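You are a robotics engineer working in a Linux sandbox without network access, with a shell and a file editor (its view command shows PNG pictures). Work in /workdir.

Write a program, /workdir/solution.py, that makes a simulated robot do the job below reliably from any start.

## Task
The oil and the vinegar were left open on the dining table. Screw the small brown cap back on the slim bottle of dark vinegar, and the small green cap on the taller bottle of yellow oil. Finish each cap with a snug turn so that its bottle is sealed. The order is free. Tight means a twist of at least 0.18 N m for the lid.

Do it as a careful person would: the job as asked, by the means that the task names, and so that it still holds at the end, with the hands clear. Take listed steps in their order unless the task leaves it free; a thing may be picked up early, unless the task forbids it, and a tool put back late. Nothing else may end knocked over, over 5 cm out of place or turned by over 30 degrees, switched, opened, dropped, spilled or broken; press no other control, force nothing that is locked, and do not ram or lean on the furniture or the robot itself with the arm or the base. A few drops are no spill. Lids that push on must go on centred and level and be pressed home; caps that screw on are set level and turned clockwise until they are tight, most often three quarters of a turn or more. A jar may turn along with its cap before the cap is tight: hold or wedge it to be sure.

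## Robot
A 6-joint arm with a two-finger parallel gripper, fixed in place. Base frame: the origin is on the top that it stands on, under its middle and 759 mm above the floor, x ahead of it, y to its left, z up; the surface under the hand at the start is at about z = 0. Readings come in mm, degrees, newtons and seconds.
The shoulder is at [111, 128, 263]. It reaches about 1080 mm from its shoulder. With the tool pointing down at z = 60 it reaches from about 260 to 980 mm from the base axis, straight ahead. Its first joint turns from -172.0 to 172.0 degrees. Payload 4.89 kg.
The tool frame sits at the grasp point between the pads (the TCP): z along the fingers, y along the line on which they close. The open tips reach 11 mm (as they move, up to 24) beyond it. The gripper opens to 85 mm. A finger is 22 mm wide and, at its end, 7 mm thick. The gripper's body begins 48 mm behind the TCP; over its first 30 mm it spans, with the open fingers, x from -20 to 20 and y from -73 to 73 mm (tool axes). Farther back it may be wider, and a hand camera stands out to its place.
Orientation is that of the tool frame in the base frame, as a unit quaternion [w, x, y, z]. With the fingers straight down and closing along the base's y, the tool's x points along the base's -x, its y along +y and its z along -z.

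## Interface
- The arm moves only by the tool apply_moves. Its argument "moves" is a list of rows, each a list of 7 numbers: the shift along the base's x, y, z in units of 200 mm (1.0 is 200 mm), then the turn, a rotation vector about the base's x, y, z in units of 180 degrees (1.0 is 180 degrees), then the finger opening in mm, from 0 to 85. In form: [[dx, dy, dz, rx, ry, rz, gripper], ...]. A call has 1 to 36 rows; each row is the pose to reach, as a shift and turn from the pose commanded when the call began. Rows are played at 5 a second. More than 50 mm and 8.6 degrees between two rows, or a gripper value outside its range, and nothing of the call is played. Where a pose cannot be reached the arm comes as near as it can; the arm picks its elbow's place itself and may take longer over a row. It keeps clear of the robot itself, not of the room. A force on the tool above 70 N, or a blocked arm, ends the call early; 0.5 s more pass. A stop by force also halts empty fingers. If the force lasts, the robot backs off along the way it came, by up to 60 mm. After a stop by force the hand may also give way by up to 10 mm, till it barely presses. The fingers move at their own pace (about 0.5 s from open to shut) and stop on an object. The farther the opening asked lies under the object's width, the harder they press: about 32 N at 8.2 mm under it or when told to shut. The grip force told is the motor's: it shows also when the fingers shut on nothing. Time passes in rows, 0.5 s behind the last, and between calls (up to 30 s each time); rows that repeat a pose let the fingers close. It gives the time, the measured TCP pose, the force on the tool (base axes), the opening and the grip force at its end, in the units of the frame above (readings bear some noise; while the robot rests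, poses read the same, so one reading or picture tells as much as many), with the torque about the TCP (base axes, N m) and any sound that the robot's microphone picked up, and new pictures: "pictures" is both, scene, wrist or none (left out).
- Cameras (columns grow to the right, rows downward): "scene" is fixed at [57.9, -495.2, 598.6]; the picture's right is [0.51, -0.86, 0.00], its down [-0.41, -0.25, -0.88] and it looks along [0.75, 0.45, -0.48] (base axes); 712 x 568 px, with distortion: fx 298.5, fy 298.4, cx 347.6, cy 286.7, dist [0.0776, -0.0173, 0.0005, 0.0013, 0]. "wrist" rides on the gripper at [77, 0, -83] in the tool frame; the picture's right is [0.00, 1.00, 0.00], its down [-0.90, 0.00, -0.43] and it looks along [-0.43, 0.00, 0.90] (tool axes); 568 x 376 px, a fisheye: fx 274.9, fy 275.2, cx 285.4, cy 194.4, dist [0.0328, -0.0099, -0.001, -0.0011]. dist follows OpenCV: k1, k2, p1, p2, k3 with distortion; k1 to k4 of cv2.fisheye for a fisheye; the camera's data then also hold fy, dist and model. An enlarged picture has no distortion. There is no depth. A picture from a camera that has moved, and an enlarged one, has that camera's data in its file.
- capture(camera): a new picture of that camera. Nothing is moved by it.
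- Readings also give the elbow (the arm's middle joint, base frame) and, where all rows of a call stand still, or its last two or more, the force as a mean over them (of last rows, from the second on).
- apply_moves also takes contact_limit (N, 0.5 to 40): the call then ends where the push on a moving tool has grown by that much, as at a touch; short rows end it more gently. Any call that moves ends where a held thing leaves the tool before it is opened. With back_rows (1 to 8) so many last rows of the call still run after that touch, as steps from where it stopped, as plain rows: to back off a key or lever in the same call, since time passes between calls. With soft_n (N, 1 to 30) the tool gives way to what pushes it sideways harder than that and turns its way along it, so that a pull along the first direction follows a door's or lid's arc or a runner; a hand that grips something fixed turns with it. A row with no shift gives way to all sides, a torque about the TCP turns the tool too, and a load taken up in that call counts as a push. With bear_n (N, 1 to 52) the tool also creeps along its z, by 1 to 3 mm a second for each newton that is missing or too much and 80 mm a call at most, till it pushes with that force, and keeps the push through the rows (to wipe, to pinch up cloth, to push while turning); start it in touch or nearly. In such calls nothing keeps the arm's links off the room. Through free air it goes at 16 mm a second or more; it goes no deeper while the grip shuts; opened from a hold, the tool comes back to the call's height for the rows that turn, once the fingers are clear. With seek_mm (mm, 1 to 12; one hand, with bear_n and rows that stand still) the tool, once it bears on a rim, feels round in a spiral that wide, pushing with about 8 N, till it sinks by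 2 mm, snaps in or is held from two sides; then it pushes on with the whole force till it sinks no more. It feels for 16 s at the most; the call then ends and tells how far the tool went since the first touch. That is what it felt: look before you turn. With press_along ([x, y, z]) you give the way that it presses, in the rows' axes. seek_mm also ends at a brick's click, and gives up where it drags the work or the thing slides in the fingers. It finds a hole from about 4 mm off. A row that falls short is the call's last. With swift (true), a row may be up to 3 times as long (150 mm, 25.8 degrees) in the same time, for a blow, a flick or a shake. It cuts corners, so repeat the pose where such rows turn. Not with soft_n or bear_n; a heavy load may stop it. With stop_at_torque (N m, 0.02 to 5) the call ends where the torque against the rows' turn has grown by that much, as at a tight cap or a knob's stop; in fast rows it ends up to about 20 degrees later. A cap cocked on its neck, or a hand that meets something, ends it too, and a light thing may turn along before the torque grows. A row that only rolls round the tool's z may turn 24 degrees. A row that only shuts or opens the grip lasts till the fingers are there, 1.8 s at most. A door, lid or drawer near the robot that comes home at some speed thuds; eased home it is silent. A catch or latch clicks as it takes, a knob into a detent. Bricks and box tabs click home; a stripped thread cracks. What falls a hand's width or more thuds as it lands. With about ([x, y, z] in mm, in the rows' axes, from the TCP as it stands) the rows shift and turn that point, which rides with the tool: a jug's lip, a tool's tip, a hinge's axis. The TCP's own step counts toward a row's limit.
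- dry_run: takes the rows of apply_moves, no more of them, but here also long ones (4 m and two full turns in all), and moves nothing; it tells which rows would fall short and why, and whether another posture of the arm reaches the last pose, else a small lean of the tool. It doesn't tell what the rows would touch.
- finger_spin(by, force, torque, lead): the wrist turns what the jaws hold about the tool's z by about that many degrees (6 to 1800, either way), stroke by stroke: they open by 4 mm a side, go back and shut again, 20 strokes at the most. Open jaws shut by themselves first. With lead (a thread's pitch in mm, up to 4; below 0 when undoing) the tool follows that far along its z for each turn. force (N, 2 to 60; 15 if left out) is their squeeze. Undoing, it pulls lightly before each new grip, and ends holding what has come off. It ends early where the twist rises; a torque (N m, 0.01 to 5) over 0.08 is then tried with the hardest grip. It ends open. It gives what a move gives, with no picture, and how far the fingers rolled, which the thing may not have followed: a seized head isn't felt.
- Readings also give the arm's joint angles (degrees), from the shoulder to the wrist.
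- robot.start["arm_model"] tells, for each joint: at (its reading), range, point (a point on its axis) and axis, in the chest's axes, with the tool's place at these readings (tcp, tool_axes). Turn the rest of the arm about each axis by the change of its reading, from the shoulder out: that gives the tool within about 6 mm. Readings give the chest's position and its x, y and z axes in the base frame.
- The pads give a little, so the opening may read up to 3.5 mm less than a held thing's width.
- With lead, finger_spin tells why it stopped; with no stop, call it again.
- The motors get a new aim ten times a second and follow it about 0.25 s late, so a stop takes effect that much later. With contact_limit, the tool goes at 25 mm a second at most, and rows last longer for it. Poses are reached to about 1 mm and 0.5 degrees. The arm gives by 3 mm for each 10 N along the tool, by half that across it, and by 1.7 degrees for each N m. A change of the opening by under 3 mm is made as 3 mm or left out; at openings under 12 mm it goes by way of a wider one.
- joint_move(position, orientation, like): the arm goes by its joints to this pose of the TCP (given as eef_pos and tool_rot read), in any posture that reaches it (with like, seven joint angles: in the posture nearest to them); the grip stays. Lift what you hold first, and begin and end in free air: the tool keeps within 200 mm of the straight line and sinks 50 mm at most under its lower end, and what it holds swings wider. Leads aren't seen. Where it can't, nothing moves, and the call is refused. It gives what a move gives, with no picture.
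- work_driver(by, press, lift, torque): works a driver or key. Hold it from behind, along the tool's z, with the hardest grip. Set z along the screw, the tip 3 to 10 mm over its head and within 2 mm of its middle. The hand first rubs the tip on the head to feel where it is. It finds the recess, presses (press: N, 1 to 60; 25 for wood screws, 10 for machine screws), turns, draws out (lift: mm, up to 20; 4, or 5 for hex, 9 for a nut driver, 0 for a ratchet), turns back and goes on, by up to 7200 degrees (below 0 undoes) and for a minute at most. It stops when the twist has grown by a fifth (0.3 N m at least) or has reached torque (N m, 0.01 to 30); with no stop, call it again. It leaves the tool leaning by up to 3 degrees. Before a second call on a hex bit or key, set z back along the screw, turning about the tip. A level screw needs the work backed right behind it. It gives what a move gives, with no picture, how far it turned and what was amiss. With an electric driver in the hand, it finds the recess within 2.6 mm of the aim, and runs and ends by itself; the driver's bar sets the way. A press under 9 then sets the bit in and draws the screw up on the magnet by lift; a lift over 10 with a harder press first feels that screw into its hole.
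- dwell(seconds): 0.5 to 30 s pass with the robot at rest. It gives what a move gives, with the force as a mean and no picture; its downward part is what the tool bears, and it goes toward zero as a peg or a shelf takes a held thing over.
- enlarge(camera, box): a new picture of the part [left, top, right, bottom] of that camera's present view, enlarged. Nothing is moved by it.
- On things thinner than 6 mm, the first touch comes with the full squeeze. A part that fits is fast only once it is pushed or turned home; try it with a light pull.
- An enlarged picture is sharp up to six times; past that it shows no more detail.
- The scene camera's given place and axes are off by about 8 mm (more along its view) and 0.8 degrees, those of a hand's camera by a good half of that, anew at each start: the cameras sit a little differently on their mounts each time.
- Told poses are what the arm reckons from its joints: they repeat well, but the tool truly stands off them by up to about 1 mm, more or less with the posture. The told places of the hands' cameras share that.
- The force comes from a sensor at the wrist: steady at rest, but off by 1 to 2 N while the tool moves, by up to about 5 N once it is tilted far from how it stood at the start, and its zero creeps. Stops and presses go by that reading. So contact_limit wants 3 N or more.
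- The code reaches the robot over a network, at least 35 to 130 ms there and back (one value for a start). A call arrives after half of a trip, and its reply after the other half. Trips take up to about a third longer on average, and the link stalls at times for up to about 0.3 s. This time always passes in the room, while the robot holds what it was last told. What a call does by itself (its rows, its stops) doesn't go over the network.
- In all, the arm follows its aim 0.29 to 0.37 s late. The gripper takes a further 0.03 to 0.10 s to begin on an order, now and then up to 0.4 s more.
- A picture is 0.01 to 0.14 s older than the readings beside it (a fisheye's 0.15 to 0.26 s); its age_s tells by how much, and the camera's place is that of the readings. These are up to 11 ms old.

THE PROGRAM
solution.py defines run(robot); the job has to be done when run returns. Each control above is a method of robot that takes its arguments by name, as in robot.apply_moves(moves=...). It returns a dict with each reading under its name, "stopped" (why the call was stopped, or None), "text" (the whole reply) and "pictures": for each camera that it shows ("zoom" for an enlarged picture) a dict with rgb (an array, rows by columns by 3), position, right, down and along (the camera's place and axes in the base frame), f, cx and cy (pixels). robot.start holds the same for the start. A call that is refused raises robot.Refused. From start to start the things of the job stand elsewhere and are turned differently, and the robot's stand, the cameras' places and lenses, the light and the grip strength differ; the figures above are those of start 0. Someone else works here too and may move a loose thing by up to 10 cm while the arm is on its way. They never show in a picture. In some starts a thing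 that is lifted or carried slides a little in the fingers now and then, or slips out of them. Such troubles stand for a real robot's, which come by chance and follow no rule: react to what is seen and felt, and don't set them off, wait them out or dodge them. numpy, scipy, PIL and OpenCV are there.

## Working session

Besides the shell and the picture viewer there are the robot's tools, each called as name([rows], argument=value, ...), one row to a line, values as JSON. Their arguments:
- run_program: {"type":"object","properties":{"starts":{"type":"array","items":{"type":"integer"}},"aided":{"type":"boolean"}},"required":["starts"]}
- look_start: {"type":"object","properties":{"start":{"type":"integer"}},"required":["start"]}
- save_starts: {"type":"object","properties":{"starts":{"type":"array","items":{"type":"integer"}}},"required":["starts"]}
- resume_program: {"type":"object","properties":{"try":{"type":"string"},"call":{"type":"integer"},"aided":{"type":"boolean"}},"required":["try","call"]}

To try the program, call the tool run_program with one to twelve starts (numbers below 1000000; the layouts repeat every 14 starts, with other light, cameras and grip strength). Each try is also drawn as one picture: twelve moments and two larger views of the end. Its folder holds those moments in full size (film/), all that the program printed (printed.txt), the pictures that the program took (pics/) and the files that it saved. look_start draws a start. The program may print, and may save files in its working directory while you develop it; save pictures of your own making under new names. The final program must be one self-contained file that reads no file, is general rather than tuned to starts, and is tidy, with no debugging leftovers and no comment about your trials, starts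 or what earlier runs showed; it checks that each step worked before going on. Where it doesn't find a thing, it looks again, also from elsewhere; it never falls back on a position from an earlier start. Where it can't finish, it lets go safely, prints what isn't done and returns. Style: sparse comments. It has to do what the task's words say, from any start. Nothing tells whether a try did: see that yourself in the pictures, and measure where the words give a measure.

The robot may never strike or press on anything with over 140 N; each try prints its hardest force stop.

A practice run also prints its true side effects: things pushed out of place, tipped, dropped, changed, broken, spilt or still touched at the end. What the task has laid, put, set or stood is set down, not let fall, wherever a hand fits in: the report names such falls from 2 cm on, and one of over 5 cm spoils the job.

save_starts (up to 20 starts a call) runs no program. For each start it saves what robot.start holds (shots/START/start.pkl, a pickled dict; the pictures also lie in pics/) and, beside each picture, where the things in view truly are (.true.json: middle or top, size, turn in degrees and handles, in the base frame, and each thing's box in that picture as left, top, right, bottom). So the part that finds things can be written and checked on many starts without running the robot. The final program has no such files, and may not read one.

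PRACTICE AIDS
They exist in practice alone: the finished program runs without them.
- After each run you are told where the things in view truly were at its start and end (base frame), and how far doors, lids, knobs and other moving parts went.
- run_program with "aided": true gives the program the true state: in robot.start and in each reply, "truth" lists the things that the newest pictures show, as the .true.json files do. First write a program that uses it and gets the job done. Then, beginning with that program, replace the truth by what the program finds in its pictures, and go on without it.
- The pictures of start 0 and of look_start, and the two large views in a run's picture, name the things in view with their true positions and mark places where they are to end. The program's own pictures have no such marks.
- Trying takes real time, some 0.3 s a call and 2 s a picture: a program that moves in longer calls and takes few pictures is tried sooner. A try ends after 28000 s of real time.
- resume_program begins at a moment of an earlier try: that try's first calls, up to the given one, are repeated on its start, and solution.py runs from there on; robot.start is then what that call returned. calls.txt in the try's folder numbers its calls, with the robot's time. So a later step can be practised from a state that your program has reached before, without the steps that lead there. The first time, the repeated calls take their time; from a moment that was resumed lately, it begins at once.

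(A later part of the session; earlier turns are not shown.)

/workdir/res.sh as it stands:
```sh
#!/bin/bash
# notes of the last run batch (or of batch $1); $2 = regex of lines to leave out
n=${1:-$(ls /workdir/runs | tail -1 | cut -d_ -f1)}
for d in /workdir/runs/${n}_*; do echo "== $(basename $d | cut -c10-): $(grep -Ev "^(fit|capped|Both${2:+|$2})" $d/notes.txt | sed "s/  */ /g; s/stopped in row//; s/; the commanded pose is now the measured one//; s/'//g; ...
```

run_program(starts=[113], aided=true)

```text
start 113: the program ran to its end; ended at 203 s after 149 calls; force stops 0; side effects: none; picture: runs/038_start113/film.png
truly, at the start (base frame, mm): condiment bottle middle [337.0, 744.0, 117.0], turned 153.0 degrees; vegetable oil bottle middle [-19.0, 764.0, 137.0], turned 128.0 degrees
truly, at the end (base frame, mm): condiment bottle middle [337.0, 745.0, 117.0], turned 146.0 degrees; vegetable oil bottle middle [-18.0, 764.0, 137.0], turned 128.0 degrees
truly, parts that move: sunday evening lid turns from 0 (shut) to 85 (open) degrees: -0 at the start, -0 to -0 on the way, -0 at the end; saturday evening lid turns from 0 (shut) to 85 (open) degrees: -0 at the start, -0 to -0 on the way, -0 at the end; friday evening lid turns from 0 (shut) to 85 (open) degrees: -0 at the start, -0 to -0 on the way, -0 at the end; sunday morning lid turns from 0 (shut) to 85 (open) degrees: -0 at the start, -0 to -0 on the way, -0 at the end; thursday evening lid turns from 0 (shut) to 85 (open) degrees: -0 at the start, -0 to -0 on the way, -0 at the end; wednesday evening lid turns from 0 (shut) to 85 (open) degrees: -0 at the start, -0 to -0 on the way, -0 at the end; tuesday evening lid turns from 0 (shut) to 85 (open) degrees: -0 at the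 start, -0 to -0 on the way, -0 at the end; saturday morning lid turns from 0 (shut) to 85 (open) degrees: -0 at the start, -0 to -0 on the way, -0 at the end
Both bottles are sealed.
```

```bash
cd /workdir && cp final_v3.py solution.py; bash res.sh 038 "" 1500; grep -h "^pecks" runs/02[5-9]*/notes.txt runs/03*/notes.txt | awk '{print $2}' | sort -n | uniq -c | tr '\n' ';'
```

```text
== 113: shares 96 |hollow 1.09 |lies [-0. 0. 1.] [ 1.3 -1. 0. ] 25 |grip 31 25 |held [ 3.6 1.3 18.5] 1.2 0 true [ 3.2 -0.2 19. ] t0|pecks 5 [ -0.6 -1.4 -11.1] |seat 10.8 1.9 brown z231 t0|rose 0.1 250 true 254 b3|rose 0.2 259 true 263 b5|firm 28 282 9.8 true 270 b-7|done true 270 b-7|shares 95 |hollow 1.01 |lies [-0. 0. 1.] [-1. -1.1 0. ] 5 |grip 30.8 5 |held [-0.1 1.6 19.9] 0.3 0 true [-0.1 -0.2 19.7] t1|pecks 0 [ 0.4 0.3 -11.6] |seat 11.6 0.8 green z271 t0|rose 0.1 247 true 247 b0|rose 0.2 259 true 260 b2|rose 0.42 271 true 270 b0|firm 28 271 10.7 true 270 b0|done true 270 b0|END {vinegar: (117, 0), oil: (137, 0), green: (268, 0), brown: (228, 0)}|
     49 0;      8 1;      2 2;      1 5;      1 8;
```

```bash
cd /workdir && md5sum solution.py final_v3.py runs/037_start113/solution.py
```

```text
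c03aeee79f63d89ec2ae4c7131e80293  solution.py
c03aeee79f63d89ec2ae4c7131e80293  final_v3.py
c03aeee79f63d89ec2ae4c7131e80293  runs/037_start113/solution.py
```

run_program(starts=[116,117,118,119,120,121,122])

```text
start 116: the program ran to its end; ended at 226 s after 161 calls; force stops 0; side effects: none; picture: runs/039_start116/film.png
truly, at the start (base frame, mm): condiment bottle middle [587.0, -205.0, 117.0], turned 7.0 degrees; vegetable oil bottle middle [821.0, -450.0, 137.0], turned 174.0 degrees
truly, at the end (base frame, mm): condiment bottle middle [587.0, -205.0, 117.0], turned 5.0 degrees; vegetable oil bottle middle [822.0, -451.0, 137.0], turned 170.0 degrees; lid middle [822.0, -451.0, 268.0], turned -153.0 degrees; lid middle [587.0, -205.0, 228.0], turned -129.0 degrees
truly, parts that move: sunday evening lid turns from 0 (shut) to 85 (open) degrees: -0 at the start, -0 to -0 on the way, -0 at the end; saturday evening lid turns from 0 (shut) to 85 (open) degrees: -0 at the start, -0 to -0 on the way, -0 at the end; friday evening lid turns from 0 (shut) to 85 (open) degrees: -0 at the start, -0 to -0 on the way, -0 at the end; thursday evening lid turns from 0 (shut) to 85 (open) degrees: -0 at the start, -0 to -0 on the way, -0 at the end; wednesday evening lid turns from 0 (shut) to 85 (open) degrees: -0 at the start, -0 to -0 on the way, -0 at the end; sunday morning lid turns from 0 (shut) to 85 (open) degrees: -0 at the start, -0 to -0 on the way, -0 at the end; saturday morning lid turns from 0 (shut) to 85 (open) degrees: -0 at the start, -0 to -0 on the way, -0 at the end; tuesday evening lid turns from 0 (shut) to 85 (open) degrees: -0 at the start, -0 to -0 on the way, -0 at the end
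Both bottles are sealed.

start 117: the program ran to its end; ended at 204 s after 140 calls; force stops 0; side effects: none; picture: runs/039_start117/film.png
truly, at the start (base frame, mm): condiment bottle middle [309.0, -551.0, 117.0], turned 96.0 degrees; vegetable oil bottle middle [268.0, -861.0, 137.0], turned -79.0 degrees; persimmon middle [510.0, -170.0, 29.0], turned -98.0 degrees; feijoa middle [578.0, -211.0, 21.0], turned 120.0 degrees; pomegranate middle [510.0, -250.0, 44.0], turned 110.0 degrees
truly, at the end (base frame, mm): condiment bottle middle [308.0, -552.0, 117.0], turned 90.0 degrees; vegetable oil bottle middle [268.0, -861.0, 137.0], turned -75.0 degrees; lid middle [268.0, -861.0, 268.0], turned 170.0 degrees; lid middle [308.0, -552.0, 228.0], turned -174.0 degrees
truly, parts that move: sunday evening lid turns from 0 (shut) to 85 (open) degrees: -0 at the start, -0 to -0 on the way, -0 at the end; saturday evening lid turns from 0 (shut) to 85 (open) degrees: -0 at the start, -0 to -0 on the way, -0 at the end; friday evening lid turns from 0 (shut) to 85 (open) degrees: -0 at the start, -0 to -0 on the way, -0 at the end; thursday evening lid turns from 0 (shut) to 85 (open) degrees: -0 at the start, -0 to -0 on the way, -0 at the end; sunday morning lid turns from 0 (shut) to 85 (open) degrees: -0 at the start, -0 to -0 on the way, -0 at the end; wednesday evening lid turns from 0 (shut) to 85 (open) degrees: -0 at the start, -0 to -0 on the way, -0 at the end; saturday morning lid turns from 0 (shut) to 85 (open) degrees: -0 at the start, -0 to -0 on the way, -0 at the end; friday morning lid turns from 0 (shut) to 85 (open) degrees: -0 at the start, -0 to -0 on the way, -0 at the end
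Both bottles are sealed.

start 118: the program ran to its end; ended at 205 s after 136 calls; force stops 0; side effects: none; picture: runs/039_start118/film.png
truly, at the start (base frame, mm): condiment bottle middle [236.0, 790.0, 117.0], turned 171.0 degrees; vegetable oil bottle middle [76.0, 878.0, 137.0], turned 65.0 degrees; lid middle [220.0, 570.0, 9.0], turned -90.0 degrees
truly, at the end (base frame, mm): condiment bottle middle [236.0, 787.0, 117.0], turned 156.0 degrees; vegetable oil bottle middle [76.0, 878.0, 137.0], turned 62.0 degrees; lid middle [76.0, 878.0, 268.0], turned 10.0 degrees; lid middle [236.0, 787.0, 228.0], turned -12.0 degrees
truly, parts that move: thursday evening lid turns from 0 (shut) to 85 (open) degrees: -0 at the start, -0 to -0 on the way, -0 at the end; friday evening lid turns from 0 (shut) to 85 (open) degrees: -0 at the start, -0 to -0 on the way, -0 at the end; wednesday evening lid turns from 0 (shut) to 85 (open) degrees: -0 at the start, -0 to -0 on the way, -0 at the end; saturday evening lid turns from 0 (shut) to 85 (open) degrees: -0 at the start, -0 to -0 on the way, -0 at the end; tuesday evening lid turns from 0 (shut) to 85 (open) degrees: -0 at the start, -0 to -0 on the way, -0 at the end; sunday evening lid turns from 0 (shut) to 85 (open) degrees: -0 at the start, -0 to -0 on the way, -0 at the end; monday evening lid turns from 0 (shut) to 85 (open) degrees: -0 at the start, -0 to -0 on the way, -0 at the end; thursday morning lid turns from 0 (shut) to 85 (open) degrees: -0 at the start, -0 to -0 on the way, -0 at the end
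Both bottles are sealed.

start 119: the program ran to its end; ended at 186 s after 134 calls; force stops 0; side effects: none; picture: runs/039_start119/film.png
truly, at the start (base frame, mm): condiment bottle middle [159.0, -757.0, 117.0], turned 21.0 degrees; vegetable oil bottle middle [251.0, -490.0, 137.0], turned -109.0 degrees
truly, at the end (base frame, mm): condiment bottle middle [159.0, -757.0, 117.0], turned 10.0 degrees; vegetable oil bottle middle [250.0, -490.0, 137.0], turned -104.0 degrees; lid middle [250.0, -490.0, 268.0], turned -16.0 degrees; lid middle [159.0, -757.0, 228.0], turned 98.0 degrees; persimmon middle [393.0, -439.0, 30.0], turned 139.0 degrees
truly, parts that move: sunday evening lid turns from 0 (shut) to 85 (open) degrees: -0 at the start, -0 to -0 on the way, -0 at the end; saturday evening lid turns from 0 (shut) to 85 (open) degrees: -0 at the start, -0 to -0 on the way, -0 at the end; friday evening lid turns from 0 (shut) to 85 (open) degrees: -0 at the start, -0 to -0 on the way, -0 at the end; thursday evening lid turns from 0 (shut) to 85 (open) degrees: -0 at the start, -0 to -0 on the way, -0 at the end; wednesday evening lid turns from 0 (shut) to 85 (open) degrees: -0 at the start, -0 to -0 on the way, -0 at the end; sunday morning lid turns from 0 (shut) to 85 (open) degrees: -0 at the start, -0 to -0 on the way, -0 at the end; saturday morning lid turns from 0 (shut) to 85 (open) degrees: -0 at the start, -0 to -0 on the way, -0 at the end
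Both bottles are sealed.

start 120: the program ran to its end; ended at 208 s after 141 calls; force stops 0; side effects: none; picture: runs/039_start120/film.png
truly, at the start (base frame, mm): condiment bottle middle [701.0, -189.0, 117.0], turned -151.0 degrees; vegetable oil bottle middle [929.0, -53.0, 137.0], turned 93.0 degrees
truly, at the end (base frame, mm): condiment bottle middle [701.0, -188.0, 117.0], turned -162.0 degrees; vegetable oil bottle middle [930.0, -53.0, 137.0], turned 94.0 degrees; lid middle [930.0, -53.0, 268.0], turned -73.0 degrees; lid middle [701.0, -188.0, 228.0], turned -171.0 degrees
truly, parts that move: saturday evening lid turns from 0 (shut) to 85 (open) degrees: -0 at the start, -0 to -0 on the way, -0 at the end; friday evening lid turns from 0 (shut) to 85 (open) degrees: -0 at the start, -0 to -0 on the way, -0 at the end; sunday evening lid turns from 0 (shut) to 85 (open) degrees: -0 at the start, -0 to -0 on the way, -0 at the end; thursday evening lid turns from 0 (shut) to 85 (open) degrees: -0 at the start, -0 to -0 on the way, -0 at the end; wednesday evening lid turns from 0 (shut) to 85 (open) degrees: -0 at the start, -0 to -0 on the way, -0 at the end; tuesday evening lid turns from 0 (shut) to 85 (open) degrees: -0 at the start, -0 to -0 on the way, -0 at the end; monday evening lid turns from 0 (shut) to 85 (open) degrees: -0 at the start, -0 to -0 on the way, -0 at the end; saturday morning lid turns from 0 (shut) to 85 (open) degrees: -0 at the start, -0 to -0 on the way, -0 at the end
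Both bottles are sealed.

start 121: the program ran to its end; ended at 201 s after 140 calls; force stops 0; side effects: none; picture: runs/039_start121/film.png
truly, at the start (base frame, mm): condiment bottle middle [163.0, 859.0, 117.0], turned 80.0 degrees; vegetable oil bottle middle [191.0, 673.0, 137.0], turned -30.0 degrees; persimmon middle [-78.0, 389.0, 31.0], turned -90.0 degrees
truly, at the end (base frame, mm): condiment bottle middle [163.0, 857.0, 117.0], turned 71.0 degrees; vegetable oil bottle middle [191.0, 672.0, 137.0], turned -24.0 degrees; lid middle [191.0, 672.0, 268.0], turned -13.0 degrees; lid middle [163.0, 857.0, 228.0], turned -11.0 degrees
truly, parts that move: tuesday evening lid turns from 0 (shut) to 85 (open) degrees: -0 at the start, -0 to -0 on the way, -0 at the end; wednesday evening lid turns from 0 (shut) to 85 (open) degrees: -0 at the start, -0 to -0 on the way, -0 at the end; monday evening lid turns from 0 (shut) to 85 (open) degrees: -0 at the start, -0 to -0 on the way, -0 at the end; thursday evening lid turns from 0 (shut) to 85 (open) degrees: -0 at the start, -0 to -0 on the way, -0 at the end; friday evening lid turns from 0 (shut) to 85 (open) degrees: -0 at the start, -0 to -0 on the way, -0 at the end; saturday evening lid turns from 0 (shut) to 85 (open) degrees: -0 at the start, -0 to -0 on the way, -0 at the end; sunday evening lid turns from 0 (shut) to 85 (open) degrees: -0 at the start, -0 to -0 on the way, -0 at the end; tuesday morning lid turns from 0 (shut) to 85 (open) degrees: -0 at the start, -0 to -0 on the way, -0 at the end
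Both bottles are sealed.

start 122: the program ran to its end; ended at 377 s after 295 calls; force stops 0; side effects: none; picture: runs/039_start122/film.png
truly, at the start (base frame, mm): condiment bottle middle [807.0, -161.0, 117.0], turned -92.0 degrees; vegetable oil bottle middle [924.0, -145.0, 137.0], turned 16.0 degrees
truly, at the end (base frame, mm): condiment bottle middle [808.0, -161.0, 117.0], turned -101.0 degrees; vegetable oil bottle middle [925.0, -145.0, 137.0], turned 7.0 degrees; lid middle [808.0, -161.0, 228.0], turned -94.0 degrees; lid middle [925.0, -145.0, 268.0], turned -96.0 degrees
truly, parts that move: thursday evening lid turns from 0 (shut) to 85 (open) degrees: -0 at the start, -0 to -0 on the way, -0 at the end; friday evening lid turns from 0 (shut) to 85 (open) degrees: -0 at the start, -0 to -0 on the way, -0 at the end; wednesday evening lid turns from 0 (shut) to 85 (open) degrees: -0 at the start, -0 to -0 on the way, -0 at the end; thursday morning lid turns from 0 (shut) to 85 (open) degrees: -0 at the start, -0 to -0 on the way, -0 at the end; saturday evening lid turns from 0 (shut) to 85 (open) degrees: -0 at the start, -0 to -0 on the way, -0 at the end; friday morning lid turns from 0 (shut) to 85 (open) degrees: -0 at the start, -0 to -0 on the way, -0 at the end; wednesday morning lid turns from 0 (shut) to 85 (open) degrees: -0 at the start, -0 to -0 on the way, -0 at the end; tuesday evening lid turns from 0 (shut) to 85 (open) degrees: -0 at the start, -0 to -0 on the way, -0 at the end
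Trouble: stopped in row 6: the held thing left the tool; the commanded pose is now the measured one.
Trouble: stopped in row 8: the held thing left the tool; the commanded pose is now the measured one.
Trouble: stopped in row 5: the held thing left the tool; the commanded pose is now the measured one.
Both bottles are sealed.
```

```bash
cd /workdir && md5sum solution.py final_v3.py runs/039_start122/solution.py && grep -c "left the tool" runs/037_*/printed.txt runs/039_*/printed.txt | grep -v ":0"; grep -n "^import\|^from" solution.py; grep -n "truth\|open(\|pickle\|note(" solution.py; ls runs/039_start122/film | tail -4
```

```text
c03aeee79f63d89ec2ae4c7131e80293  solution.py
c03aeee79f63d89ec2ae4c7131e80293  final_v3.py
c03aeee79f63d89ec2ae4c7131e80293  runs/039_start122/solution.py
runs/037_start114/printed.txt:1
runs/037_start115/printed.txt:1
runs/039_start122/printed.txt:3
5:from dataclasses import dataclass
6:from itertools import combinations
8:import cv2
9:import numpy as np
10:from scipy import ndimage
11:from scipy.optimize import least_squares
12:from scipy.spatial.transform import Rotation
08_214s.png
09_266s.png
10_314s.png
11_377s.png
```

View /workdir/runs/039_start122/film.png

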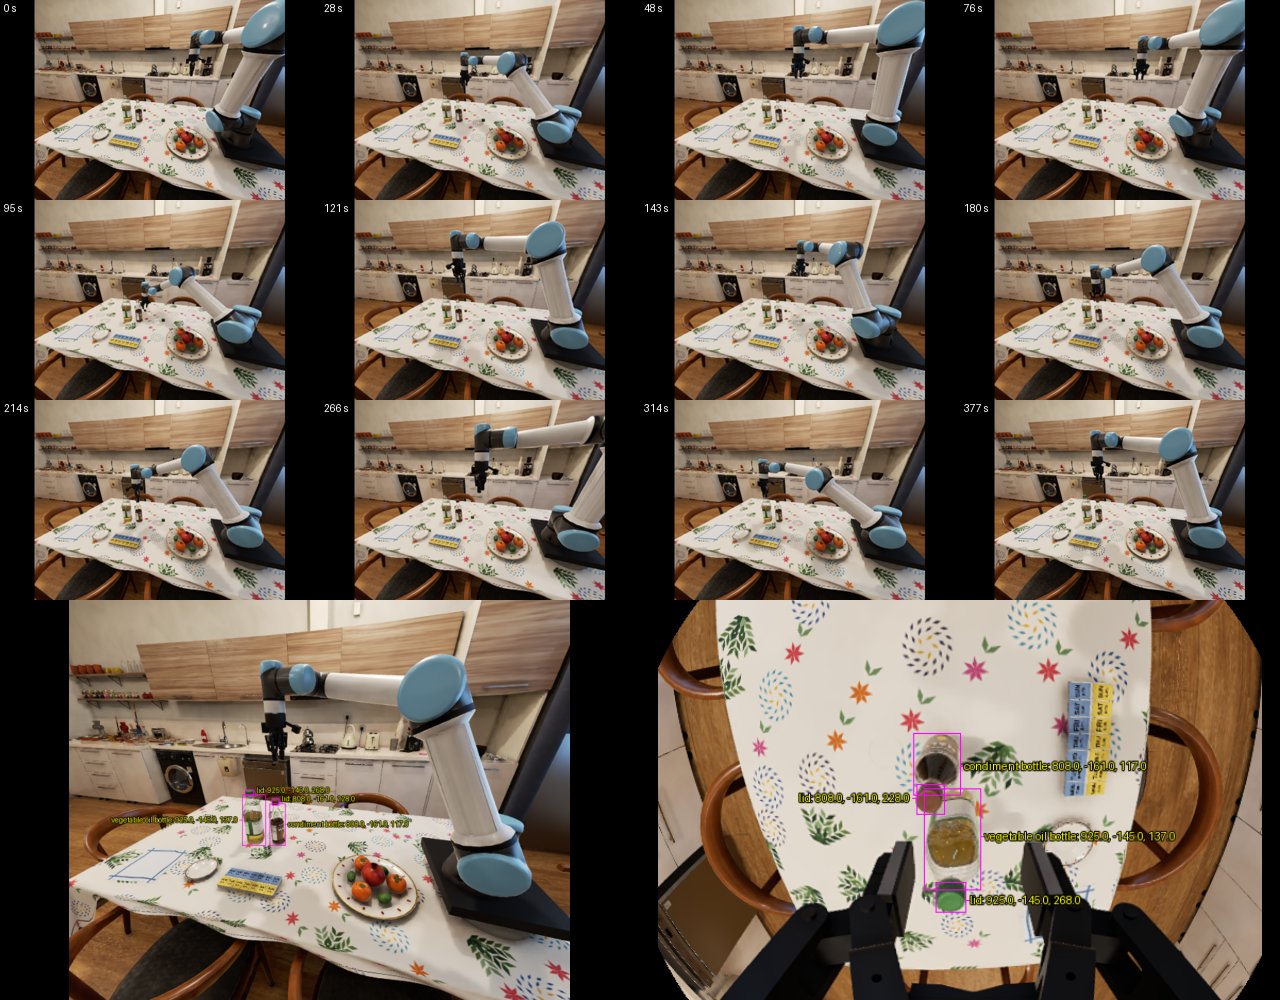

